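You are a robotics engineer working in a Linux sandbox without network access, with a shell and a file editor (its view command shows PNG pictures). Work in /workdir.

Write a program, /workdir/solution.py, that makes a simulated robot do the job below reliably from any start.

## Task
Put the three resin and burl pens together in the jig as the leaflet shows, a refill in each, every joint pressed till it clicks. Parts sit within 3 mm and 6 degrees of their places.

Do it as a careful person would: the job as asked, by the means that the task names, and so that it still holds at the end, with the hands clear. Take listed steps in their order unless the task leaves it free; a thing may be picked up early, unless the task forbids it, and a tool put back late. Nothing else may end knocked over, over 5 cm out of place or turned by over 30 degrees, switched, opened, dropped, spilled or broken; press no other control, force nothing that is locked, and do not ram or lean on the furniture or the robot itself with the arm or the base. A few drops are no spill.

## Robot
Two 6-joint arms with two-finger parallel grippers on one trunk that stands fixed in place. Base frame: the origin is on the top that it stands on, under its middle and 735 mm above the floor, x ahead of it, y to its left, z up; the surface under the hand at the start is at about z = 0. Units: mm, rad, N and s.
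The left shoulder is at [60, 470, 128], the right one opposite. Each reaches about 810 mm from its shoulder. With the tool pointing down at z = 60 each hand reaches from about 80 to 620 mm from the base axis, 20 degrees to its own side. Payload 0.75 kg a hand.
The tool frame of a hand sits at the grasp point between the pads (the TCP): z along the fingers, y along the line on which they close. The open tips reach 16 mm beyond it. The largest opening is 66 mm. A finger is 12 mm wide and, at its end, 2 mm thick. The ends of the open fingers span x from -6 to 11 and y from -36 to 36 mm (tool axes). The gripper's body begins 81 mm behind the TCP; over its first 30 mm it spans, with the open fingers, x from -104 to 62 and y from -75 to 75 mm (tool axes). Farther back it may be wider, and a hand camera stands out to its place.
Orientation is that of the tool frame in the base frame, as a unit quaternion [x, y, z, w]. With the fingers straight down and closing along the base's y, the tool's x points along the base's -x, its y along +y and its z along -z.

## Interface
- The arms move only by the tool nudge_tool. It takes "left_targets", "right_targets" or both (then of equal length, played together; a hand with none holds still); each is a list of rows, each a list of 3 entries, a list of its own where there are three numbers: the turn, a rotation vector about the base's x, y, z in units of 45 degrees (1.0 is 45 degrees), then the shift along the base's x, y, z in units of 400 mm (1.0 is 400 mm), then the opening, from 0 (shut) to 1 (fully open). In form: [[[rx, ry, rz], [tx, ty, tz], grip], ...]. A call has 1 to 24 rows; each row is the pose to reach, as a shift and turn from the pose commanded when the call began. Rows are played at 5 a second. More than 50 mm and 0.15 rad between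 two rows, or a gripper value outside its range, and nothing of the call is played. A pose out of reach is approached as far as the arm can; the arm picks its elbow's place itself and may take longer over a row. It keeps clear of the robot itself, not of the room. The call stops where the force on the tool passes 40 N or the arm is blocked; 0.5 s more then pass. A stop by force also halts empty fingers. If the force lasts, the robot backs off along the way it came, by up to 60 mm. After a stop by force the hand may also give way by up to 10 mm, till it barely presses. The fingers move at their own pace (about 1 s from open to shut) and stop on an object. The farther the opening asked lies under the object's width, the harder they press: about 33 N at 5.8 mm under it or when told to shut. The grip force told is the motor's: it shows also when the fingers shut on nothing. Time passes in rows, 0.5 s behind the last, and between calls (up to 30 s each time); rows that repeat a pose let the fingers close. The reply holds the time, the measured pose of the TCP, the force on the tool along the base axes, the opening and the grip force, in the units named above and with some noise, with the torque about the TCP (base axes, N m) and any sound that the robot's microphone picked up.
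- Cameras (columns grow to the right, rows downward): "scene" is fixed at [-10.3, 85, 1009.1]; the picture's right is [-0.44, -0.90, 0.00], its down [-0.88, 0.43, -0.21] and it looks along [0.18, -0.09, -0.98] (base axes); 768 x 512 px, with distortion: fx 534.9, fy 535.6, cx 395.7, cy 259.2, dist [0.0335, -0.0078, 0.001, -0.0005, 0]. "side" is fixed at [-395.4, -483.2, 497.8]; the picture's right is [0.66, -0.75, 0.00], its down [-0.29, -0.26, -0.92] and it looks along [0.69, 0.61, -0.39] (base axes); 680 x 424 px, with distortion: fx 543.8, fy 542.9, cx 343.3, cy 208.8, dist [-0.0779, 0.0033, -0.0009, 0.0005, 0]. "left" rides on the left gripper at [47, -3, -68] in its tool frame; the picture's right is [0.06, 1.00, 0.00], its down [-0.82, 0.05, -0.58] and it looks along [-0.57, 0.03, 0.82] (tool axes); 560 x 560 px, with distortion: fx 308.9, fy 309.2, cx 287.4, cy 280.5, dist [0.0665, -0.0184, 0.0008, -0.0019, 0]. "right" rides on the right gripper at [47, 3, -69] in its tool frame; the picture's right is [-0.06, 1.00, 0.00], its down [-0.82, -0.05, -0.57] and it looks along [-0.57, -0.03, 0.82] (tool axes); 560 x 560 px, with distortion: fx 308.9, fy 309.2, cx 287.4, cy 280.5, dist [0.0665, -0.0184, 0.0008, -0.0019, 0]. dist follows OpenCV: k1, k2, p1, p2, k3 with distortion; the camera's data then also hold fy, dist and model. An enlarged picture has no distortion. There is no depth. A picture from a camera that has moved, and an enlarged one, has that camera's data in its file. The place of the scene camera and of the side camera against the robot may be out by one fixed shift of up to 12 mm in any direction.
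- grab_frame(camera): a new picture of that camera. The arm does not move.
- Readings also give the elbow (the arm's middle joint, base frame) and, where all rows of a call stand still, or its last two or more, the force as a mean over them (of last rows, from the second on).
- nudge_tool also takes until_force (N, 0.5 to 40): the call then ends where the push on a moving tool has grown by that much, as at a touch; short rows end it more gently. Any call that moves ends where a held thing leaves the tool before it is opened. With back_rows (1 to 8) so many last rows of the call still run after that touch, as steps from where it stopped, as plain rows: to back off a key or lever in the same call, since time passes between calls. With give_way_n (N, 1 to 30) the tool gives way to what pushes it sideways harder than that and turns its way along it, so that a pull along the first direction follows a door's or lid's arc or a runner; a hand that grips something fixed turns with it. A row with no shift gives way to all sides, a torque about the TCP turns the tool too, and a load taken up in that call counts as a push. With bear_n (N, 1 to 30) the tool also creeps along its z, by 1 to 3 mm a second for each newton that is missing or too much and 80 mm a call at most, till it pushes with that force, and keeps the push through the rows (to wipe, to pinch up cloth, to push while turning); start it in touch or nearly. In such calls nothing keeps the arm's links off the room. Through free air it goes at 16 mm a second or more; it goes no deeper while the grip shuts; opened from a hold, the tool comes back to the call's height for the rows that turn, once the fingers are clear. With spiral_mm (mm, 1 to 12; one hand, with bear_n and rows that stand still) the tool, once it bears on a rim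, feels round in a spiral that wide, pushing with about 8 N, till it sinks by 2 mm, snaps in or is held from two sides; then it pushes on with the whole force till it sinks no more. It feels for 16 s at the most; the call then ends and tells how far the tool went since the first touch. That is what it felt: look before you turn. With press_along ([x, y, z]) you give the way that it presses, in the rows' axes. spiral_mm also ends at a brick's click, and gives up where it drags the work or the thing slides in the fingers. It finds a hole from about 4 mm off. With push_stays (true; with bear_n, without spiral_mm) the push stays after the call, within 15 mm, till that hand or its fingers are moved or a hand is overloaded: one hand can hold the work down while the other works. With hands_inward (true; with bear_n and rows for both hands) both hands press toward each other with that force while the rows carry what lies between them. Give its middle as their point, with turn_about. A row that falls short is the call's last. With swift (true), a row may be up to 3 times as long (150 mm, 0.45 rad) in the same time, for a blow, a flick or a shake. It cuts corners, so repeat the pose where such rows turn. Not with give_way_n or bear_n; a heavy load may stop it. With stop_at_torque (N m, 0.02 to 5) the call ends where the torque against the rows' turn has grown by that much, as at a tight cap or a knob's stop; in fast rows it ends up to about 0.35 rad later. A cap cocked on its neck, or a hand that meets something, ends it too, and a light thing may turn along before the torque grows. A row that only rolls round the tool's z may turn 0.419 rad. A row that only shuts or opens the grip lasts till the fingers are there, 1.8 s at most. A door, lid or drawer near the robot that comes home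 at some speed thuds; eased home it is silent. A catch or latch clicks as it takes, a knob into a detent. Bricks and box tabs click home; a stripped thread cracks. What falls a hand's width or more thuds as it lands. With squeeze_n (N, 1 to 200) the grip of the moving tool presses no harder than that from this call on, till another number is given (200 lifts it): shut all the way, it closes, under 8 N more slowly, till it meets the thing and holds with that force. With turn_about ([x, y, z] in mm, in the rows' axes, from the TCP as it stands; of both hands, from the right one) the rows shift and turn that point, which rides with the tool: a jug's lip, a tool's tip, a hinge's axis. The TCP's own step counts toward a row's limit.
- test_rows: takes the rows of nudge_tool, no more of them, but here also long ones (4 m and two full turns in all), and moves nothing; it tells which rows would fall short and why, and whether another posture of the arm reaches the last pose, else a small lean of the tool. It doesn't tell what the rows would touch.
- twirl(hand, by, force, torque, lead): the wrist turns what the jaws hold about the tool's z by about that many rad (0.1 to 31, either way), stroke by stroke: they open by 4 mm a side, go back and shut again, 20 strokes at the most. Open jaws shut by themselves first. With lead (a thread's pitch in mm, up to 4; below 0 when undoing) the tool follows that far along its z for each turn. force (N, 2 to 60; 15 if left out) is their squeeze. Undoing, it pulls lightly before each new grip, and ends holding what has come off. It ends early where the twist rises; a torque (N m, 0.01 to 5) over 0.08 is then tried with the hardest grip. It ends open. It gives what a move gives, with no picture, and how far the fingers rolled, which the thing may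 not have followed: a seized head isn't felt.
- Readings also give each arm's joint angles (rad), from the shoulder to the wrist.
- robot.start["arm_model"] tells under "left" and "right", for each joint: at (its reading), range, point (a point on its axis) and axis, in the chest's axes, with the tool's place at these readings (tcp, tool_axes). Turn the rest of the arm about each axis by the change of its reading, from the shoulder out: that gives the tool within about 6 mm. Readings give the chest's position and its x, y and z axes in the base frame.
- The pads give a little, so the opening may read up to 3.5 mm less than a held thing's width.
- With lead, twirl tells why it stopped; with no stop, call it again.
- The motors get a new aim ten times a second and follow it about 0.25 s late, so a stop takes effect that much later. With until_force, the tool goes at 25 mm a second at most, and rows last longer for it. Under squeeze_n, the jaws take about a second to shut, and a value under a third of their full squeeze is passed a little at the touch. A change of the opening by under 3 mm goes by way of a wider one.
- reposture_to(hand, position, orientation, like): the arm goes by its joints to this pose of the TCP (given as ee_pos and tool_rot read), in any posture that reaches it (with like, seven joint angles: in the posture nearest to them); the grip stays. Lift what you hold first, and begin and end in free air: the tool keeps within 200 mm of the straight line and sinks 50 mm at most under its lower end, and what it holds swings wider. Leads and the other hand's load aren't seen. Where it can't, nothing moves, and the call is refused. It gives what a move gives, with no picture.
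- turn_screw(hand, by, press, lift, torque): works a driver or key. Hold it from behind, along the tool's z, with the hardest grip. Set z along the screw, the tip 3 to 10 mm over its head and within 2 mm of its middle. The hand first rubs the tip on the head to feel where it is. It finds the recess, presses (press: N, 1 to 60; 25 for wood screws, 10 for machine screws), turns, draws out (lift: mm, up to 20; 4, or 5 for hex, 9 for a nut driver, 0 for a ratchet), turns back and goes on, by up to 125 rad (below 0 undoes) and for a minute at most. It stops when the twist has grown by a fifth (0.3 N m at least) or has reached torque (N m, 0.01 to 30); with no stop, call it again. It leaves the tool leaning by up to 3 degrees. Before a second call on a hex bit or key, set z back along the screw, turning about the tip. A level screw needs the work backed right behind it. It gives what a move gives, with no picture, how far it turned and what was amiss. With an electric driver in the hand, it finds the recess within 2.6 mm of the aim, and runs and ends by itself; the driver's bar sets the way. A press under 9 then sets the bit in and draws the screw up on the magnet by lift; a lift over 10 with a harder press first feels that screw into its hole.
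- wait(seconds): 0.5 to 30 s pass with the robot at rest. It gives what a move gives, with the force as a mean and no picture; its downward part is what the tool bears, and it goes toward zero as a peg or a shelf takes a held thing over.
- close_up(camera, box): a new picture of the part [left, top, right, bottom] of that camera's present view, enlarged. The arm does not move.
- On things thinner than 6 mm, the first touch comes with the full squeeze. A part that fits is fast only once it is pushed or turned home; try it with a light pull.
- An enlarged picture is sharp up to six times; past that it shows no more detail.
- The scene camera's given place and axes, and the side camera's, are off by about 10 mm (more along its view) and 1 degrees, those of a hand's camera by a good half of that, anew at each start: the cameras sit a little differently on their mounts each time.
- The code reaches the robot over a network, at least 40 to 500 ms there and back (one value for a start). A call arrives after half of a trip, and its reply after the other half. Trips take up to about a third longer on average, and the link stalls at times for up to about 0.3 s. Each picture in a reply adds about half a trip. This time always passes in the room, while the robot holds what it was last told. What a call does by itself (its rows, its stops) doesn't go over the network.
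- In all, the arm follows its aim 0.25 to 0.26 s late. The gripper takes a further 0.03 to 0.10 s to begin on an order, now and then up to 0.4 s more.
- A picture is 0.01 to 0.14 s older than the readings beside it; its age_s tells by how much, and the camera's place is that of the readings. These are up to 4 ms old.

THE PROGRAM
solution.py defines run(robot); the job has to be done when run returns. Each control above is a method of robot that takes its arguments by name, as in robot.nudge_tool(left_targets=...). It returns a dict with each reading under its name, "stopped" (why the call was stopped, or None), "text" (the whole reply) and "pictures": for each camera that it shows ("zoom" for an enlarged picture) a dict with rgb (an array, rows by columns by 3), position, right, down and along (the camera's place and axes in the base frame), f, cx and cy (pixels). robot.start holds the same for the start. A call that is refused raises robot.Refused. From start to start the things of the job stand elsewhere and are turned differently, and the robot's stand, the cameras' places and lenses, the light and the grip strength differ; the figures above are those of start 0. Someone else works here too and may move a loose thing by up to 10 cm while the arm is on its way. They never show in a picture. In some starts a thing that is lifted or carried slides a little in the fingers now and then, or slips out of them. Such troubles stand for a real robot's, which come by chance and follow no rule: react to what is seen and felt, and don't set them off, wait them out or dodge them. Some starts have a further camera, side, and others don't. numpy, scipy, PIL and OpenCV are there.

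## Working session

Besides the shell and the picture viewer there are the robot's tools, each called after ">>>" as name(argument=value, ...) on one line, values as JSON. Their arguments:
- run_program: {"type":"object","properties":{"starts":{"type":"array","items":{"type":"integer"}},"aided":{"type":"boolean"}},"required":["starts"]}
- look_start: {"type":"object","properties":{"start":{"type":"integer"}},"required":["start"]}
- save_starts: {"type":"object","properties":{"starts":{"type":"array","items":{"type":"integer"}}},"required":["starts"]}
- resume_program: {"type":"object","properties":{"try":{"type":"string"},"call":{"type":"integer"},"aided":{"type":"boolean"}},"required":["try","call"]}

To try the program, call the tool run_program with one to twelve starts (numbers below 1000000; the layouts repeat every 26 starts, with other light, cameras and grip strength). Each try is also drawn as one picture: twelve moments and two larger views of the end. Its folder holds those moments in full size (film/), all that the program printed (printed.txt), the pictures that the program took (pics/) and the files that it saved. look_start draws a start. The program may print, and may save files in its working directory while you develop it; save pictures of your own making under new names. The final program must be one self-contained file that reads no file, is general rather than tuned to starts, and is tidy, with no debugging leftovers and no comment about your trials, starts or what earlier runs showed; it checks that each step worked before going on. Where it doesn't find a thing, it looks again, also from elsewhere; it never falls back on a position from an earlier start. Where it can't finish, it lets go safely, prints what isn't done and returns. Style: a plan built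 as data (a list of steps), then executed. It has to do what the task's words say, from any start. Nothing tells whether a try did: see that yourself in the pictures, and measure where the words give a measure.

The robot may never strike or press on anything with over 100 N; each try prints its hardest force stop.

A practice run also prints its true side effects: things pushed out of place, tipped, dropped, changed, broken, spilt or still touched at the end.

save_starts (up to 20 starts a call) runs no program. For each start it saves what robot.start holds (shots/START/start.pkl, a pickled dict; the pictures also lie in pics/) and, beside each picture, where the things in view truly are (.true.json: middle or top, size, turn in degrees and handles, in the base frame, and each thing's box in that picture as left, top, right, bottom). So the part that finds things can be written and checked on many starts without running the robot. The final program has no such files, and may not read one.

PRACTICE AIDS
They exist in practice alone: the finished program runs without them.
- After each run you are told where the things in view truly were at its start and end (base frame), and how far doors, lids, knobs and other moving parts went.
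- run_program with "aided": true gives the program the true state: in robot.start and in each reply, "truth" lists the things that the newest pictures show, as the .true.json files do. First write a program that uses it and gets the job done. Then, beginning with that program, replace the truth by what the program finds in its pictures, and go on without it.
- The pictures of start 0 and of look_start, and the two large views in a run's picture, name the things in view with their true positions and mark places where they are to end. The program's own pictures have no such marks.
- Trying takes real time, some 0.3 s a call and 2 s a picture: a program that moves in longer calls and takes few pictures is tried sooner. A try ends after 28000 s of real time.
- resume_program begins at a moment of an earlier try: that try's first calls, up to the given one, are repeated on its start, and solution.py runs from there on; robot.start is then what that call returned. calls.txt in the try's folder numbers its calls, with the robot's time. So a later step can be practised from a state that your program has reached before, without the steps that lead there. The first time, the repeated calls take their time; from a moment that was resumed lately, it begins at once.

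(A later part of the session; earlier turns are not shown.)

```bash
cd /workdir && cat src/k_plan.py src/f_shapes.py src/i_space.py
```

```text
# ------------------------------------------------------------------------------------ choosing grips

HOVER = 28.0     # how far the tool stands back for its last look at a part
RELEASE = 12.0   # how much wider than a part the fingers open to let it go


@dataclass
class Grip:
    cost: float
    arm: Arm
    hold: np.ndarray   # the part's pose in the tool's frame
    roll: float        # about the part's axis, as it rests
    opening: float


def hold_at(pinch, tilt):
    """A part held at a height, the tool tilted against its axis with the camera toward its lower end."""
    return pose(PINCH) @ inverse(hand_pose(UP * pinch, 0, tilt))


def finger_reach(hold):
    """The lowest height of a held part to which the fingertips reach."""
    return carry(inverse(hold), [(x, 0, TIP_Z) for x in TIP_X])[:, 2].min()


def tool_for(frame, hold, roll):
    return rolled(frame, roll) @ inverse(hold)


def rise(part):
    """How far a part is lifted straight up before it travels."""
    return 14 + (0 if not part.racked else 26 if part.kind is CAP else part.kind.rack[3])


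def strain(arm, tools, opening, obstacles):
    """How awkward these poses are for an arm; infinite where it can't take them or would touch."""
    costs = []
    for tool in tools:
        q = arm.angles(tool)
        if q is None or arm.linkage.slack(q) < 0.04:
            return math.inf
        gaps = obstacles.gaps(arm, q, opening)
        if gaps.min() < 0.3:
            return math.inf
        costs.append(5 * max(0, 0.3 - arm.linkage.slack(q)) + 4 * max(0, 0.85 - q[2])
                     + (np.maximum(1 - gaps / 9, 0) ** 2 + 2 * np.maximum(1 - gaps / 3, 0) ** 2).sum())
    return max(costs)


def blindness(arm, tool, point, obstacles):
    """How much is in the way between the hand's camera and a point."""
    eye = carry(tool, arm.calibration.mount()[:3, 3])
    sight = np.linspace(eye, point + 25 * unit(eye - point), 12)
    return 2.5 * max(0, 1 - obstacles.distances(sight).min() / 10)


def sees_below(arm, hold):
    """Whether the hand's camera sees the mouth under a part in this hold."""
    return arm.lens.shows(arm.lens.pixels(carry(inverse(arm.calibration.mount()) @ hold, -22 * UP)), 12)


def best_grip(arm, part, hold, obstacles, limit=math.inf):
    """The easiest way to take a resting part in a given hold, if there is one below a limit of cost."""
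    if part.lying:
        rolls = [180 if hold[2, 0] > 0 else 0]
    else:
        rolls = [0] if part.kind is CAP else range(-180, 180, 15)
    grips = []
    for roll in rolls:
        tool = tool_for(part.pose, hold, roll)
        tools = [tool, advanced(tool, -HOVER), shifted(tool, UP * rise(part))]
        for room, cost in ((13, 0), (7, 0.8)):
            opening = 2 * part.kind.shape.radius + room
            cost += max(strain(arm, tools, opening, obstacles), strain(arm, tools[:1], opening - room, obstacles))
            if cost < limit:
                cost += (0.15 * abs(arm.angles(tool)[5]) + part.staleness(tool)
                         + blindness(arm, tools[1], carry(tool, PINCH), obstacles))
                grips.append(Grip(cost, arm, hold, roll, opening))
    return next((grip for grip in sorted(grips, key=lambda grip: grip.cost)
                 if grip.cost < limit and not arm.fouls(tool_for(part.pose, hold, grip.roll))),
                Grip(math.inf, arm, hold, 0, 0))


def best_roll(arm, part, seat, hold, obstacles):
    """(cost, roll) of the easiest way to put a held part into its seat."""
    kind, options = part.kind, []
    mouth = carry(seat, UP * kind.entry)
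    for roll in [0] if kind is CAP else range(-180, 180, 10):
        tool = tool_for(seat, hold, roll)
        tools = [shifted(tool, UP * (kind.entry + 12)), tool, advanced(tool, -HOVER)]
        if kind is REFILL:
            tools[1:] = [shifted(tool, UP * (kind.entry - 24))]
        cost = strain(arm, tools, 2 * kind.shape.radius + RELEASE, obstacles)
        if cost < math.inf:
            outward = unit((tool[:3, 3] - carry(arm.calibration.origin(), arm.linkage.shoulder)) * (1, 1, 0))
            cost += (0.8 * (tool[:3, 1] @ outward) ** 2 + 0.3 * max(0, tool[:3, 0] @ outward)
                     + blindness(arm, shifted(tools[0], -8 * UP), mouth, obstacles) + part.staleness(tool))
        options.append((cost, roll))
    return min(options)


class Planner:
    """Chooses the arm and the hold by which a part gets into its pen."""

    def __init__(self, bench, part, pen):
        self.bench, self.part, self.kind = bench, part, part.kind
        self.seat = bench.upright(part.kind, pen)
        self.round_seat = bench.obstacles(but=[part, *bench.pen(pen)])
        self.round_part = self.round_seat if part.fitted else bench.obstacles(but=[part])
        self.seat_costs = {}

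    def direct(self, part):
        """The best grip by which the part, resting so, can go straight into its seat, or None."""
        best = Grip(math.inf, None, None, 0, 0)
        for (rank, pinch), tilt, twist, arm in product(
                enumerate(self.kind.pinches), (52, 60, 68, 75) if part.lying else (0, 12, 24, 36, 48, 60),
                (0, -13, 13, -26, 26) if self.kind is CAP else (0,), self.bench.arms):
            cost = 0.4 * rank + tilt / 25 + abs(twist) / 60 + 0.1 * (arm in self.bench.parked)
            pinch += max(0, self.kind.shoulder + 2.7 - finger_reach(hold_at(pinch, tilt)))
            hold, key = rolled(hold_at(pinch, tilt), -twist), (pinch, tilt, twist, arm.side)
            if cost >= best.cost or not sees_below(arm, hold):
                continue
            if key not in self.seat_costs:
                self.seat_costs[key] = best_roll(arm, self.part, self.seat, hold, self.round_seat)[0]
            cost += 0 if part.fitted else self.seat_costs[key]
            if cost < best.cost:
                grip = best_grip(arm, part, hold, self.round_part, best.cost - cost)
                grip.cost += cost
                grip.what = (pinch, tilt, twist)  # DEV
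                best = min(best, grip, key=lambda option: option.cost)
        return best if best.cost < math.inf else None

    def relay(self):
        """A grip, and the tool's pose for putting the part down where it can be taken better."""
        part, shape = self.part, self.kind.shape
        tilts = [side * tilt for side in (1, -1) for tilt in (90, 105, 75, 120, 60)] if part.lying else (0, 24, 48)
        grips = [best_grip(arm, part, hold_at(pinch, tilt), self.round_part)
                 for pinch, tilt, arm in product(self.kind.pinches, tilts, self.bench.arms)]
        options = [(grip.cost + rest.cost, grip, rest) for grip in sorted(grips, key=lambda grip: grip.cost)[:4]
                   if grip.cost < math.inf for rest in self.rests(grip.arm, grip.hold, part.lying)]
        return min(options, key=lambda option: option[0])[1:] if options else (None, None)

    def rests(self, arm, hold, lying):
        """Free places where a part in this hold can be put down, and taken again for its seat."""
        shape = self.kind.shape
        for x, y in product((-160, 75, 105), range(-300, 301, 60)):
            ground = grounds((x, y, 0))[0]
            frames = ([lying_pose(shape, (x, y, ground + shape.radius), heading) for heading in range(0, 360, 30)]
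                      if lying else [pose((x, y, ground))])
            for frame in frames:
                resting = Part(self.kind, self.part.colour, frame)
                if np.sort(self.round_part.distances(resting.surface()).min(1))[2] < 22:
                    continue
                put = best_grip(arm, resting, hold, self.round_part)
                again = self.direct(resting) if put.cost < 3 else None
                if again:
                    yield Rest(put.cost + again.cost, frame, put.roll)


@dataclass
class Rest:
    cost: float
    frame: np.ndarray
    roll: float


# ------------------------------------------------------------------------------------ the parts

class Shape:
    """A turned part: (height, radius) from its lower end to its upper, the bores of its ends, the
    heights of lines round it, the block of a clip, and the heights between which it mirrors."""

    def __init__(self, profile, bores=(0.0, 0.0), lines=(), clip=None, mirrors=(0, 0)):
        self.profile, self.bores, self.lines, self.clip = np.array(profile, float), bores, lines, clip
        self.mirrors = mirrors
        self.length, self.radius = self.profile[-1, 0], self.profile[:, 1].max()

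    def radius_at(self, heights):
        return np.interp(heights, *self.profile.T, left=0, right=0)

    def covers(self, points, eye):
        """Which points the part hides from the eye; both are given in the part's frame."""
        steps = np.r_[0.5, 1, 2, 3:40:1.5, 40:160:4]
        path = points[:, None] + unit(eye - points)[:, None] * steps[:, None]
        return (np.hypot(path[..., 0], path[..., 1]) < self.radius_at(path[..., 2]) - 0.25).any(1)

    def surface(self, low=-99.0, high=999.0):
        """Points on the part's surface between two heights."""
        heights = np.linspace(max(low, 0), min(high, self.length), 9)
        angles = np.linspace(0, 2 * math.pi, 12, endpoint=False)
        return np.array([(radius * math.cos(angle), radius * math.sin(angle), height)
                         for height, radius in zip(heights, self.radius_at(heights)) for angle in angles])

    def outline(self, eye, floor=-99.0):
        """The edges that show from the eye, where all below a height is hidden."""
        gap = min(1.5, self.radius / 4)
        ring = np.vstack([(0, 0), self.profile, (self.length, 0)])
        run = np.diff(ring, axis=0)
        normals = unit(np.column_stack([run[:, 0], -run[:, 1]]))
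        far, bearing = math.hypot(eye[0], eye[1]) + 1e-6, math.atan2(eye[1], eye[0])
        pieces = []

        def add(angles, z, r, along, keep, contrast=PAINTED):
            c, s, zero = np.cos(angles), np.sin(angles), np.zeros_like(angles)
            tangents = np.column_stack([along[0] * c - along[1] * s, along[0] * s + along[1] * c,
                                        along[2] + zero])
            points = np.column_stack([r * c, r * s, z + zero])
            pieces.append((points[keep], tangents[keep], np.tile(contrast, (keep.sum(), 1))))

        for (z, r), (dz, dr) in zip(ring, run):
            cosine = (r + dr / dz * (eye[2] - z)) / far if dz > 1.2 else 2.0
            if abs(cosine) < 0.98:
                shares = np.arange(0.5, max(1, round(dz / gap))) / max(1, round(dz / gap))
                for side in (1, -1):
                    add(np.full(len(shares), bearing + side * math.acos(cosine)), z + dz * shares,
                        r + dr * shares, side * unit(np.array([dr, 0, dz])), shares > 0)
        for (z, r), below, above in zip(self.profile, normals, normals[1:]):
            corner = below[0] * above[1] - below[1] * above[0]
            if corner > 0.15 and r > 0.5:
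                angles = np.linspace(0, 2 * math.pi, round(6 * r / gap) + 6, endpoint=False)
                facing = [n[0] * (far * np.cos(angles - bearing) - r) + n[1] * (eye[2] - z) > 0
                          for n in (below, above)]
                crease = corner > 0.5 and r > 3
                add(angles, z, r, (0, 1, 0), facing[0] | facing[1] if crease else facing[0] != facing[1])
        for z in self.lines:
            angles = bearing + np.linspace(-1.1, 1.1, 9)
            add(angles, z, self.radius_at(z), (0, 1, 0), far * np.cos(angles - bearing) > self.radius)
        for z, bore, side in ((0.0, self.bores[0], -1), (self.length, self.bores[1], 1)):
            if bore and side * (eye[2] - z) > 0.15 * far:
                angles = np.linspace(0, 2 * math.pi, 24, endpoint=False)
                add(angles, z, bore, (0, side, 0), angles >= 0, DARKER)
        if self.clip:
            clip = Blocks([self.clip], gap=gap)(eye)
            pieces.append((clip.points, clip.tangents, 0 * clip.contrast))
        points, tangents, contrast = (np.vstack(column) for column in zip(*pieces))
        shown = (~self.covers(points, eye) & ~behind([self.clip] if self.clip else [], points, eye)
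                 & ((points[:, 2] <= self.mirrors[0]) | (points[:, 2] >= self.mirrors[1]))
                 & ((points[:, 2] > floor) | (np.hypot(*points[:, :2].T) > self.radius + 1)))
        return Outline(points[shown], tangents[shown], contrast[shown])


@dataclass(frozen=True)
class Kind:
    name: str
    shape: Shape
    seat: float           # height of its lower end in the finished pen
    entry: float          # how far above its seat it meets the pen
    tight: float          # how far above its seat the pressing begins; 0 if it is just set in
    pinches: tuple        # heights at which it may be held, the best first
    shoulder: float = 0   # what lies below this height ends up inside the pen
    resin: tuple = None   # the heights between which it is resin
    rack: tuple = None    # x, sign of y, and z of its places on the board, and how deep it sits there

    @property
    def sunk(self):
        """The height below which it is hidden in its pen."""
        return -99.0 if self.resin else self.shoulder or self.entry


NIB = Kind("nib", Shape([(0, 1.9), (12, 6.0), (16, 6.45), (28.2, 6.6), (28.21, 7.0), (34, 7.0),
                         (34.01, 4.2), (40.5, 4.2), (42, 3.6)], (0, 3.0)),
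           HOLE_FLOOR, 24, 0, (32.5,), rack=(-RACK_X, 1, 20.0, 21.2))
LONG = Kind("long barrel", Shape([(0, 6.95), (14, 7.58), (28, 7.98), (43, 8.05), (58, 7.77)], (4.5, 4.5)),
            62, 8, 8, (42, 34, 51, 24, 14), resin=(0, 43))
BAND = Kind("band", Shape([(0, 3.6), (1.5, 4.2), (8, 4.2), (8.01, 7.8), (9.5, 8.3), (18.5, 8.3), (20, 7.8),
                           (20.01, 4.2), (32.5, 4.2), (34, 3.6)], (3.0, 3.0), (11.9, 12.85, 15.9, 16.85)),
            112, 8, 8, (15.5, 18), 8, rack=(RACK_X, 1, 21.0, 8.0))
REFILL = Kind("refill", Shape([(0, 0.5), (3.5, 1.2), (5.3, 2.6), (90, 2.6), (97.3, 2.6), (98, 1.9)],
                              lines=(90,), mirrors=(9, 90)),
              62, 84, 0, (70, 50, 40), rack=(RACK_X, -1, 22.0, 30.0))
SHORT = Kind("short barrel", Shape([(0, 7.8), (14, 8.08), (28, 7.8), (42, 7.0)], (4.5, 4.5)),
             132, 28, 14, (27, 35, 18, 10), resin=(10, 42))
CAP = Kind("clip cap", Shape([(0, 3.6), (1.5, 4.2), (8, 4.2), (8.01, 7.2), (16.7, 7.2), (20.1, 6.0), (22, 0.1)],
                             clip=((-10.65, -2.2, -23), (-8.6, 2.2, 12.7), PAINTED)),
           166, 31, 8, (14.5,), 8, rack=(-RACK_X, -1, 47.3, 8.0))


@dataclass(eq=False)
class Part:
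    kind: Kind
    colour: str
    pose: np.ndarray = None    # z along its axis, from its lower end; None while it is missing
    last: np.ndarray = None    # its pose before it went missing
    racked: bool = False
    fitted: bool = False
    tried: tuple = ()          # poses of the tool with which it has been worked on

    def __str__(self):
        return f"{self.colour} {self.kind.name}"

    @property
    def lying(self):
        return lean(self.pose) > 45

    @property
    def middle(self):
        return carry(self.pose, (0, 0, self.kind.shape.length / 2))

    def surface(self):
        return carry(self.pose, self.kind.shape.surface())

    def lose(self):
        self.last, self.pose, self.fitted = self.pose, None, False

    def staleness(self, tool):
        """How often the tool has been in about this pose for it."""
        steps = [step_between(before, tool) for before in self.tried]
        return sum(np.linalg.norm(step[:3]) < 0.3 and np.linalg.norm(step[3:]) < 20 for step in steps)


# ------------------------------------------------------------------------------------ keeping clear

PARKED = np.array([0.25, -0.45, 1.6, 0.0, 1.75, 0.0])   # for the left arm; the right one mirrors it
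PEGS = [(0.0, side * y, 4.0, 37.0) for side in (1, -1) for y in RACK_Y]   # x, y, radius, top
POSTS = [(-RACK_X, -y, 6.8, 55.0) for y in RACK_Y]
CLUTTER_FROM, CLUTTER_TOP = 405.0, 110.0   # other things stand beyond the board's ends


def box_points(low, high, gap):
    """Points on the faces of a box."""
    axes = [np.linspace(a, b, math.ceil((b - a) / gap) + 1) for a, b in zip(low, high)]
    grid = np.stack(np.meshgrid(*axes), -1).reshape(-1, 3)
    return grid[((grid == low) | (grid == high)).any(1)]


# Rail, hand camera, the housing opposite it, and the wrist.
HAND_BODY = np.vstack([box_points((-22, -75, -111), (22, 75, -81), 15),
                       box_points((22, -18, -105), (62, 18, -64), 14),
                       box_points((-104, -24, -155), (-22, 24, -94), 17),
                       box_points((-32, -42, -235), (32, 42, -111), 22)])


def hand_points(opening):
    """Points of the hand in the tool's frame, and the room (mm) that each needs round it."""
    fingers = [(x, side * y, TIP_Z - depth) for depth in (0, 4, 9, 15, 22, 30, 40, 50, 62, 76)
               for x in np.linspace(TIP_X[0] - 0.355 * min(depth, 60), TIP_X[1] + 0.2 * min(depth, 60), 4)
               for y in (opening / 2, opening / 2 + 1.8 + 0.432 * min(depth, 62)) for side in (1, -1)]
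    room = np.r_[[0.04 * (TIP_Z - z) for _, _, z in fingers], np.full(len(HAND_BODY), 5.0)]
    return np.vstack([fingers, HAND_BODY]), room


def block(low, high, frame=np.eye(4), rounding=0.0):
    """An obstacle: its pose, half sizes, and the radius by which it is larger than these."""
    return frame @ pose(np.add(low, high) / 2), np.subtract(high, low) / 2 - rounding, rounding


def column(frame, radius, height):
    return block((-radius, -radius, 0), (radius, radius, height), frame, min(0.6 * radius, height / 2))


class Obstacles:
    def __init__(self, blocks):
        frames, self.halves, self.roundings = map(np.array, zip(*blocks))
        self.places, self.axes = frames[:, :3, 3], frames[:, :3, :3]

    def distances(self, points, which=slice(None)):
        local = (points - self.places[which, None]) @ self.axes[which]
        beyond = np.abs(local) - self.halves[which, None]
        return (np.linalg.norm(np.maximum(beyond, 0), axis=2) + np.minimum(beyond.max(2), 0)
                - self.roundings[which, None])

    def gaps(self, arm, q, opening, load=np.zeros((0, 3))):
        """The room left between each near obstacle and the hand, its load and its forearm."""
        frames = [arm.calibration.origin() @ frame
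                  for frame in arm.linkage.frames(q + arm.calibration.errors(q, arm.calibration.state))]
        points, room = HANDS[min(HANDS, key=lambda width: abs(width - opening))]
        points = np.vstack([carry(frames[5], points), carry(frames[5], load),
                            np.linspace(frames[2][:3, 3], frames[3][:3, 3], 9)])
        room = np.r_[room, np.zeros(len(load)), np.full(9, 42.0)]
        near = self.distances(points[::23]).min(1) < 90
        return np.append((self.distances(points, near) - room).min(1), 40.0)


HANDS = {opening: hand_points(opening) for opening in range(4, 67, 2)}


def raised(arm, q, height):
    """The posture with the tool at least so high, drawn in as far as its reach asks."""
    tool = arm.calibration.tool(q)
    if tool[2, 3] >= height:
        return q
    inward = unit((carry(arm.calibration.origin(), arm.linkage.shoulder) - tool[:3, 3]) * (1, 1, 0))
    for pull in range(0, 200, 15):
        lifted = arm.angles(shifted(tool, UP * (height - tool[2, 3]) + inward * pull))
        if lifted is not None and np.abs(lifted - q).max() < 1.3:
            return lifted
    return q + (0, -(height - tool[2, 3]) / 450, 0, 0, 0, 0)


def route(arm, goal, obstacles, load):
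    """Joint angles on the lowest way to the goal that keeps clear, slowing at each corner."""
    ends = [arm.q, goal]
    places = np.array([arm.calibration.tool(q)[:3, 3] for q in ends])
    spare = [obstacles.gaps(arm, q, arm.opening, load).min() - 1.5 for q in ends]

    def margin(q):
        away = np.linalg.norm(places - arm.calibration.tool(q)[:3, 3], axis=1)
        return obstacles.gaps(arm, q, arm.opening, load).min() - min(15, *(spare + 0.12 * away))

    tried = []
    for height in (0, *(places[:, 2].min() + np.array([40, 80, 125, 175, 230, 290]))):
        corners = [ends[0], raised(arm, ends[0], height), raised(arm, goal, height), goal]
        path = [q for a, b in zip(corners, corners[1:]) if np.abs(b - a).max() > 1e-6
                for q in arm.between(a, b, eased=True)] or [goal]
        tried.append((min(margin(q) for a, b in zip([arm.q, *path], path) for q in ((a + b) / 2, b)), path))
        if tried[-1][0] >= 0:
            return path
    least, path = max(tried, key=lambda scored: scored[0])
    note("tight route", least)  # DEV
    if least < -8:
        raise Trouble(f"no clear way for the {arm.side} arm")
    return path
```

```bash
cd /workdir && cat src/g_arm.py src/h_sight.py
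```

```text
# ------------------------------------------------------------------------------------ moving

class Trouble(Exception):
    """Something did not go as planned; the step may be tried again."""


STIFFNESS = np.array([43.0, 265.0, 227.0, 78.0, 45.0, 10.4])   # of the joints, N m per rad
FRICTION = np.array([4.5, 10.0, 5.5, 2.5, 3.0, 4.5]) * 1e-3    # how far they trail, rad
NIMBLE = np.array([1.0, 0.6, 1.0, 3.0, 3.0, 0.0]) * 1e-3       # their shares in a fine correction
WIDEST = 66.0
PINCH = np.array([3.3, 0.0, 12.0])   # the point of the tool that is put on a part's axis


class Servo:
    """Learns how far each soft joint's command has to lead: for gravity, always, and for friction."""

    def __init__(self):
        self.gains = np.column_stack([-5 / STIFFNESS, np.zeros(6), FRICTION])
        self.covariance = np.array([np.diag(np.square([2 / stiffness, 0.002, 0.3 * friction]))
                                    for stiffness, friction in zip(STIFFNESS, FRICTION)])

    def lead(self, leverage, direction):
        return (self.gains * np.column_stack([leverage, np.ones(6), direction])).sum(1)

    def learn(self, leverage, direction, trailed, joints):
        for j in joints:
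            terms, covariance = np.array([leverage[j], 1, direction[j]]), self.covariance[j]
            covariance[1, 1] += 0.0007 ** 2
            gain = covariance @ terms / (terms @ covariance @ terms + 0.002 ** 2)
            self.gains[j] += gain * np.clip(trailed[j] - terms @ self.gains[j], -0.012, 0.012)
            covariance -= np.outer(gain, terms @ covariance)


class Arm:
    """One arm with its hand and camera.  Poses are true ones, in the board's frame."""

    def __init__(self, robot, side):
        self.robot, self.side = robot, side
        self.linkage = Linkage(robot.start["arm_model"][side], robot.start["chest position"])
        self.servo = Servo()
        self.command = None      # the commanded joint angles, while they are known
        self.opening = WIDEST    # the commanded opening
        self.clicks = 0          # joints heard to take, less those heard to come apart
        self.calibrated = False
        self.balance = np.ones(3)
        self.read(robot.start)
        self.lens = Picture(robot.start["pictures"][side])
        mount = inverse(self.linkage.tool(self.q)) @ self.lens.told
        self.calibration = Calibration(self.linkage, pose(), mount)
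        self.calibrate_mount(self.lens)

    @property
    def tool(self):
        return self.calibration.tool(self.q)

    @property
    def camera(self):
        return self.calibration.camera(self.q)

    def angles(self, tool):
        """Joint angles for a pose, or None where the arm can't take it."""
        q = self.calibration.angles(tool)
        return q if self.linkage.slack(q) > 0 else None

    def read(self, reply):
        self.joints = list(reply[f"{self.side}_joint angles"])
        self.width = reply[f"{self.side}_width"]
        self.refine(reply[f"{self.side}_ee_pos"])

    def refine(self, position):
        """Refine the coarse readings of the joints by the finer one of the tool's place."""
        q = np.array(self.joints)[MOVING_JOINTS] * self.linkage.signs
        slopes = self.linkage.slopes(q, (0, 0, 0))
        miss = position - self.linkage.tool(q)[:3, 3]
        self.q = q + slopes.T @ np.linalg.solve(slopes @ slopes.T + 200 ** 2 * np.eye(3), miss)

    def lead(self, q, direction=np.zeros(6)):
        return self.servo.lead(self.linkage.leverage(q), direction)

    def anchor(self):
        """Command the pose that the arm is in, so that later shifts start from a known command."""
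        if self.command is None:
            command = self.q + self.lead(self.q)
            tool = self.linkage.tool(command)
            self.read(self.robot.reposture_to(
                hand=self.side, position=tool[:3, 3].tolist(), like=self.joints,
                orientation=Rotation.from_matrix(tool[:3, :3]).as_quat().tolist()))
            self.command = command

    def rows(self, tools):
        """The argument that asks the robot for these poses, which are in its own frame."""
        start = self.linkage.tool(self.q if self.command is None else self.command)
        return {f"{self.side}_targets": [[(turn_vector(tool[:3, :3] @ start[:3, :3].T) / (math.pi / 4)).tolist(),
                                          ((tool - start)[:3, 3] / 400).tolist(), self.opening / WIDEST]
                                         for tool in tools]}

    def fouls(self, tool):
        """Whether the robot finds a pose too near the foot of this arm."""
        goal = self.linkage.tool(self.angles(tool))
        outward = (goal[:3, 3] - self.linkage.shoulder) * (1, 1, 0)
        if np.linalg.norm(outward) > 230 or goal[2, 3] > 150:
            return False
        tools = [shifted(goal, share * (unit(outward) + UP)) for share in (90, -5)]
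        return "robot's body" in self.robot.test_rows(**self.rows(tools))["text"]

    def play(self, commands):
        for first in range(0, len(commands), 24):
            self.anchor()
            batch, before = commands[first:first + 24], self.q
            reply = self.robot.nudge_tool(**self.rows(map(self.linkage.tool, batch)))
            self.read(reply)
            note("play", self, reply, batch)  # DEV
            self.calibration.travelled(self.q - before)
            heard = " ".join(re.findall("heard: (.*)", reply["text"]))
            self.clicks += heard.count("snap") + heard.count("click") - heard.count("pop")
            changed = any(words in reply["text"] for words in ("now the measured", "out of reach"))
            self.command = None if changed or reply["stopped"] else batch[-1]
            if reply["stopped"]:
                raise Trouble(f"the {self.side} arm was stopped ({reply['stopped']})")

    def follow(self, path, free=True):
        """Go along joint angles, leading each joint by what gravity and friction take from it."""
        points, commands = [self.q, *path], []
        for k, q in enumerate(path):
            ahead = points[min(k + 4, len(path))] - points[max(0, min(k, len(path) - 8))]
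            direction = np.clip(ahead / 0.002, -1, 1)
            commands.append(q + self.lead(q, direction))
        self.play(commands + commands[-1:] * 2 + [path[-1] + self.lead(path[-1])])
        if free:
            moved = (np.abs(direction) == 1) & ((self.q - points[0]) * direction > 0.004)
            note("learn", self, direction, commands[-1] - self.q, moved, self.lead(self.q, direction), points[0])  # DEV
            self.servo.learn(self.linkage.leverage(self.q), direction, commands[-1] - self.q,
                             np.flatnonzero(moved))

    def between(self, start, end, eased=False):
        """Joint angles from start to end, close enough together to be played as rows."""
        count = 4 if eased else 1
        while True:
            shares = np.linspace(0, 1, count + 1)
            path = start + np.outer((1 - np.cos(math.pi * shares)) / 2 if eased else shares, end - start)
            tools = [self.linkage.tool(q) for q in path]
            steps = np.array([step_between(a, b) for a, b in zip(tools, tools[1:])])
            excess = max(np.linalg.norm(steps[:, 3:], axis=1).max() / 38,
                         np.linalg.norm(steps[:, :3], axis=1).max() / 0.12)
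            if excess <= 1:
                return list(path[1:])
            count = math.ceil(count * excess)

    def line(self, goal, pace=3.0, free=True):
        """Move the tool straight to a pose, by `pace` mm a row."""
        start = self.tool
        step = step_between(start, goal)
        count = math.ceil(max(np.linalg.norm(step[3:]), 200 * np.linalg.norm(step[:3]), 3 * pace) / pace)
        path = [self.calibration.angles(blend(start, goal, k / count)) for k in range(1, count + 1)]
        if any(q is None for q in path) or np.abs(np.diff([self.q, *path], axis=0)).max() > 0.3:
            raise Trouble(f"the {self.side} arm can't go straight there")
        self.follow(path, free)

    def slopes(self, q, point):
        return self.calibration.origin()[:3, :3] @ self.linkage.slopes(q, point)

    def inch(self, step, eagerness=1.0):
        """Turn some joints by a small step, while the others stand still."""
        self.anchor()
        direction = np.sign(step) * (np.abs(step) > 0.0005)
        rest = np.where(direction != 0, self.q + self.lead(self.q), self.command)
        friction = (self.lead(self.q, direction) - self.lead(self.q)) * eagerness
        step = step * np.abs(direction)
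        shares = np.linspace(0, 1, 3 + int(np.abs(step).max() / 0.003))
        self.play([rest + 0.6 * friction] + [rest + friction + share * step for share in (*shares[1:], 1, 1)]
                  + [rest + step])

    def lift_step(self, height):
        """The step of the shoulder alone that lifts the tool so far."""
        return np.eye(6)[1] * height / self.slopes(self.q, PINCH)[2, 1]

    def settle(self, goal, point=PINCH, aside=0.7, upward=1.3):
        """Bring a point of the tool to where the goal has it.  Tells whether it got near enough."""
        eagerness, weights = np.ones(6), np.array([1, 1, 0.3])
        for tries in range(15):
            miss, before = carry(goal, point) - carry(self.tool, point), self.q
            note("settle", miss)  # DEV
            easing = 1 + max(0, tries - 8) / 10
            near = np.linalg.norm(miss[:2]) < aside * easing
            if near and abs(miss[2]) < upward * easing:
                return True
            if np.linalg.norm(miss[:2]) > 5:
                self.line(shifted(goal, UP * max(0, -miss[2])), 1.0)
                continue
            if near or abs(miss[2]) > upward + 1:
                step = self.lift_step(0.8 * miss[2])
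            else:
                slopes = weights[:, None] * self.slopes(self.q, point) * NIMBLE
                step = NIMBLE * (slopes.T @ np.linalg.solve(slopes @ slopes.T + 0.04 * np.eye(3), miss * weights))
            self.inch(step, eagerness)
            done, asked = (self.q - before) * np.sign(step), np.abs(step)
            eagerness += (asked > 0.0005) * (0.2 * (done < 0.3 * asked) - 0.2 * (done > asked + 0.002))
        return False

    def bear(self, goal, point, force, extra=0.0):
        """Push with a force (N, a vector) at a point of the tool, which is to stay at the goal.

        Returns by how much the joints miss the goal; `extra` is added to their commands.
        """
        q = self.calibration.angles(goal)
        if q is None:
            raise Trouble(f"the {self.side} arm can't press there")
        twist = force @ self.slopes(q, point) / 1000 / STIFFNESS
        command = q + self.lead(q, np.clip(twist / 0.004, -1, 1) * (0, 1, 0.7, 0, 0, 0)) + twist + extra
        self.anchor()
        halfway = (self.command + command) / 2
        self.play(self.between(self.command, halfway) + self.between(halfway, command))
        return q - self.q

    def grip(self, opening):
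        self.opening = opening
        self.anchor()
        self.play([self.command] * 2)

    def picture(self, box=None):
        reply = (self.robot.grab_frame(camera=self.side) if box is None
                 else self.robot.close_up(camera=self.side, box=[float(edge) for edge in box]))
        picture = Picture(reply["pictures"][self.side if box is None else "zoom"], self.balance)
        self.refine((picture.told @ inverse(self.calibration.told_mount))[:3, 3])
        picture.pose = self.camera
        hide_fingers(picture, self.calibration.mount(), self.width)
        note("picture", self, picture, box)  # DEV
        return picture

    def close_up(self, points):
        """An enlarged picture of these points."""
        pixels = self.lens.pixels(carry(inverse(self.camera), points))
        low, high = np.clip([pixels.min(0), pixels.max(0)], 0, self.lens.size)
        half = np.clip((high - low).max() / 2 + 12, self.lens.size.min() / 12, self.lens.size.min() / 2 - 1)
        middle = np.clip((low + high) / 2, half, self.lens.size - 1 - half)
        return self.picture([*(middle - half), *(middle + half)])

    def calibrate_mount(self, picture):
        """Learn how the camera sits on the hand from where it sees the fingers."""
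        def fingers(state):
            return inverse(self.calibration.mount(state))

        outline = finger_outline(self.width)
        guess, _, trust = self.calibration.predict(fingers)
        matches = [match_edges(picture, lambda eye: outline, guess, trust, (20, 12, 6, 3, 2),
                               shifted(guess, (x, y, z)))
                   for x in (-8, 0, 8) for y in (-8, 0, 8) for z in range(-28, 29, 7)]
        note("fingers", self.side, max(m.share for m in matches))  # DEV
        self.calibration.correct(fingers, max(matches, key=lambda match: match.found))

    def look(self):
        """A picture by which the arm is calibrated against the board."""
        def board(state):
            return inverse(self.calibration.camera(self.q, state))

        picture = self.picture()
        guess, _, trust = self.calibration.predict(board)
        match = match_edges(picture, board_outline, guess, trust, (10, 6, 4, 3, 2))
        if not self.calibrated or match.share < 0.7:
            match = search_board(picture, guess, trust, 0.05 if self.calibrated else 0.16)
        before = self.tool  # DEV
        if match.share > 0.3 and match.found > (30 if self.calibrated else 80):
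            self.calibration.correct(board, match)
            picture.pose = self.camera
            balance = white_balance(picture)
            if balance is not None:
                balance = self.balance + (balance - self.balance) * (0.2 if self.calibrated else 1)
                picture.smooth *= balance / self.balance
                self.balance = balance
            self.calibrated = True
        note("look", self, picture, match, step_between(before, self.tool))  # DEV
        return picture


# ------------------------------------------------------------------------------------ recognising

# A resin's chroma (u, v) lies where a * u + b * v + c is positive for each of its rows.
RESINS = {"teal": ((-1, -0.46, -0.07), (-1, 0, 0.03), (-0.35, -1, 0.08), (0, 1, 0.33)),
          "red": ((1, 0.5, -0.13), (1, 0, -0.15), (0.25, -1, 0.02), (0, 1, 0.42)),
          "purple": ((0.5, 1, -0.11), (1, -0.1, -0.01), (-0.6, 1, 0.05))}
WORK_AREA = ((-215.0, -440.0), (260.0, 440.0))


def tint(rgb, colour):
    """Positive where pixels have a resin's colour."""
    rows = np.array(RESINS[colour], np.float32)
    return (chroma(rgb) @ rows[:, :2].T + rows[:, 2]).min(-1)


def resin_mask(picture, colour):
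    soft = cv2.GaussianBlur(picture.smooth, (0, 0), 0.5 + picture.focal[0] / 1000)
    mask = (tint(soft, colour) > 0) & (soft.max(-1) > 35) & (picture.hidden == 0)
    return cv2.morphologyEx(mask.astype(np.uint8), cv2.MORPH_CLOSE, np.ones((3, 3)))


def blobs(mask, least):
    """Middle pixels of the mask's patches, the largest first."""
    _, _, stats, middles = cv2.connectedComponentsWithStats(mask)
    areas = stats[1:, cv2.CC_STAT_AREA]
    return [middles[1 + i] for i in np.argsort(-areas) if areas[i] >= least]


def colour_of(picture, points):
    """The middling colour of those points that the picture shows, or None if it shows few."""
    pixels = picture.project(points)
    shown = picture.shows(pixels)
    return np.median(picture.sample(pixels[shown]), axis=0) if shown.mean() > 0.8 else None


def is_blue(picture, frame):
    """Whether the end of a refill at this pose shows its blue."""
    toward = unit(carry(inverse(frame), picture.pose[:3, 3]) * (1, 1, 0))
    colours = [colour_of(picture, carry(frame, 0.4 * REFILL.shape.surface(95, 95) * (1, 1, 0) + spot))
               for spot in (1.8 * toward + 92.5 * UP, 97 * UP - 0.5 * toward)]
    return all(colour is not None and chroma(colour)[0] < 0.05 and chroma(colour) @ (-1, 1) > 0.2
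               for colour in colours)


def grounds(point, slack=7.0):
    """The heights on which a thing may rest at a place."""
    outside = np.maximum(np.subtract(BOARD[0], point), np.subtract(point, BOARD[1]))[:2].max()
    return [height for height, possible in ((0.0, outside > -slack), (BOARD_TOP, outside < slack))
            if possible]


def lying_pose(shape, middle, heading):
    """A part on its side, its x pointing up."""
    axis = turn(UP * math.radians(heading))[:, 0]
    return advanced(frame_along(middle, axis, UP), -shape.length / 2)


def rest_trust(kind, lying, wander):
    """How well a resting part's pose is known, if it may have wandered so many millimetres."""
    if lying:
        return spread((4 * wander, 2, 0.1), (0.7, wander, wander), (0, 0, kind.shape.length / 2))
    return spread((0.4, 0.4, 0.1), (wander, wander, 0.7))


def resin_overlap(picture, mask, kind, frame):
    """Share of the resin in the picture and of the resin of a barrel at this pose that coincide."""
    shape = kind.shape
    expected = picture.patch(picture.project(carry(frame, shape.surface(*kind.resin))))
    burl = (kind.resin[1], shape.length) if kind.resin[0] == 0 else (0, kind.resin[0])
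    toward = carry(inverse(frame), picture.pose[:3, 3])[2] - np.mean(kind.resin)
    if toward * (np.mean(burl) - np.mean(kind.resin)) > 0:
        expected &= 1 - picture.patch(picture.project(carry(frame, shape.surface(*burl))))
    expected = (expected > 0) & (picture.hidden == 0)
    _, labels = cv2.connectedComponents(mask)
    seen = np.isin(labels, labels[expected]) & (mask > 0)
    return (seen & expected).sum() / max((seen | expected).sum(), 1)


def recognise(picture, pixel, kind, colour):
    """How well (0 to 1) a part of this kind explains what shows round a pixel, and its pose."""
    shape, guesses = kind.shape, []
    marked = np.mean(kind.resin) if kind.resin else shape.length / 2
    for ground in (0.0, BOARD_TOP):
        upright, flat = (picture.on_level(pixel, ground + height)[0] for height in (marked, shape.radius))
        if kind.resin and ground in grounds(upright, 12):
            guesses.append(pose((*upright[:2], ground)))
        if ground in grounds(flat, 12):
            guesses += [advanced(lying_pose(shape, flat, heading), shape.length / 2 - marked)
                        for heading in range(0, 360, 10)]
    mask = resin_mask(picture, colour) if kind.resin else None

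    def overlap(frame):
        return resin_overlap(picture, mask, kind, frame) if kind.resin else 1.0

    slid = []
    for guess in guesses:
        trust = rest_trust(kind, lean(guess) > 45, 4) + spread(0.1, 1e3)
        score, start = slide(picture, shape.outline, inverse(picture.pose) @ guess, trust)[0]
        slid.append((score + 0.2 * (lean(guess) < 45), picture.pose @ start))
    slid.sort(key=lambda scored: -scored[0])
    best = (0.0, None)
    for _, start in sorted(slid[:8], key=lambda scored: -scored[0] * overlap(scored[1]))[:3]:
        match = locate(picture, shape.outline, start, rest_trust(kind, lean(start) > 45, 1.5), tries=1)
        if match.expected > 40 and min(abs(match.pose[2, 3] - ground - shape.radius * (lean(start) > 45))
                                       for ground in grounds(Part(kind, colour, match.pose).middle)) < 5:
            best = max(best, (match.share * min(1, overlap(match.pose) / 0.8), match.pose),
                       key=lambda scored: scored[0])
    return best


def leaflet_pose(x, y, yaw):
    return pose((x, y, 0), turn(UP * math.radians(yaw)) @ turn([0, -math.radians(LEAFLET_SLOPE), 0]))


def find_leaflet(picture):
    """The best match of the leaflet, found by the wooden patch in its plan of the jig."""
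    usual, patch = leaflet_pose(190, 0, 0), np.mean(LEAFLET_PLAN[:2], axis=0)
    up, across = np.meshgrid(np.arange(-60.0, 180, 3), np.arange(-480.0, 480, 3), indexing="ij")
    pixels = picture.project(carry(usual, np.stack([up, across, 0 * up], -1)))
    warmth = np.clip(chroma(picture.sample(pixels)) @ (1, -1), 0, 0.6) * picture.shows(pixels)
    score = 1.8 * cv2.blur(warmth, (46, 14)) - 1.8 * cv2.blur(warmth, (58, 26))
    trust = spread((0.2, 0.2, 3), (10, 10, 0.7), patch, usual[:3, :3].T)
    guesses = []
    for _, i, j in peaks(score, 3, 12):
        for frame in (leaflet_pose(0, 0, yaw) for yaw in range(-20, 21, 5)):
            middle = carry(frame, patch)
            guesses.append(shifted(frame, picture.on_level(pixels[i, j], middle[2])[0] - middle))
    return max((locate(picture, leaflet_outline, guess, trust, worth=50, tries=1) for guess in guesses),
               key=lambda match: match.found)
```

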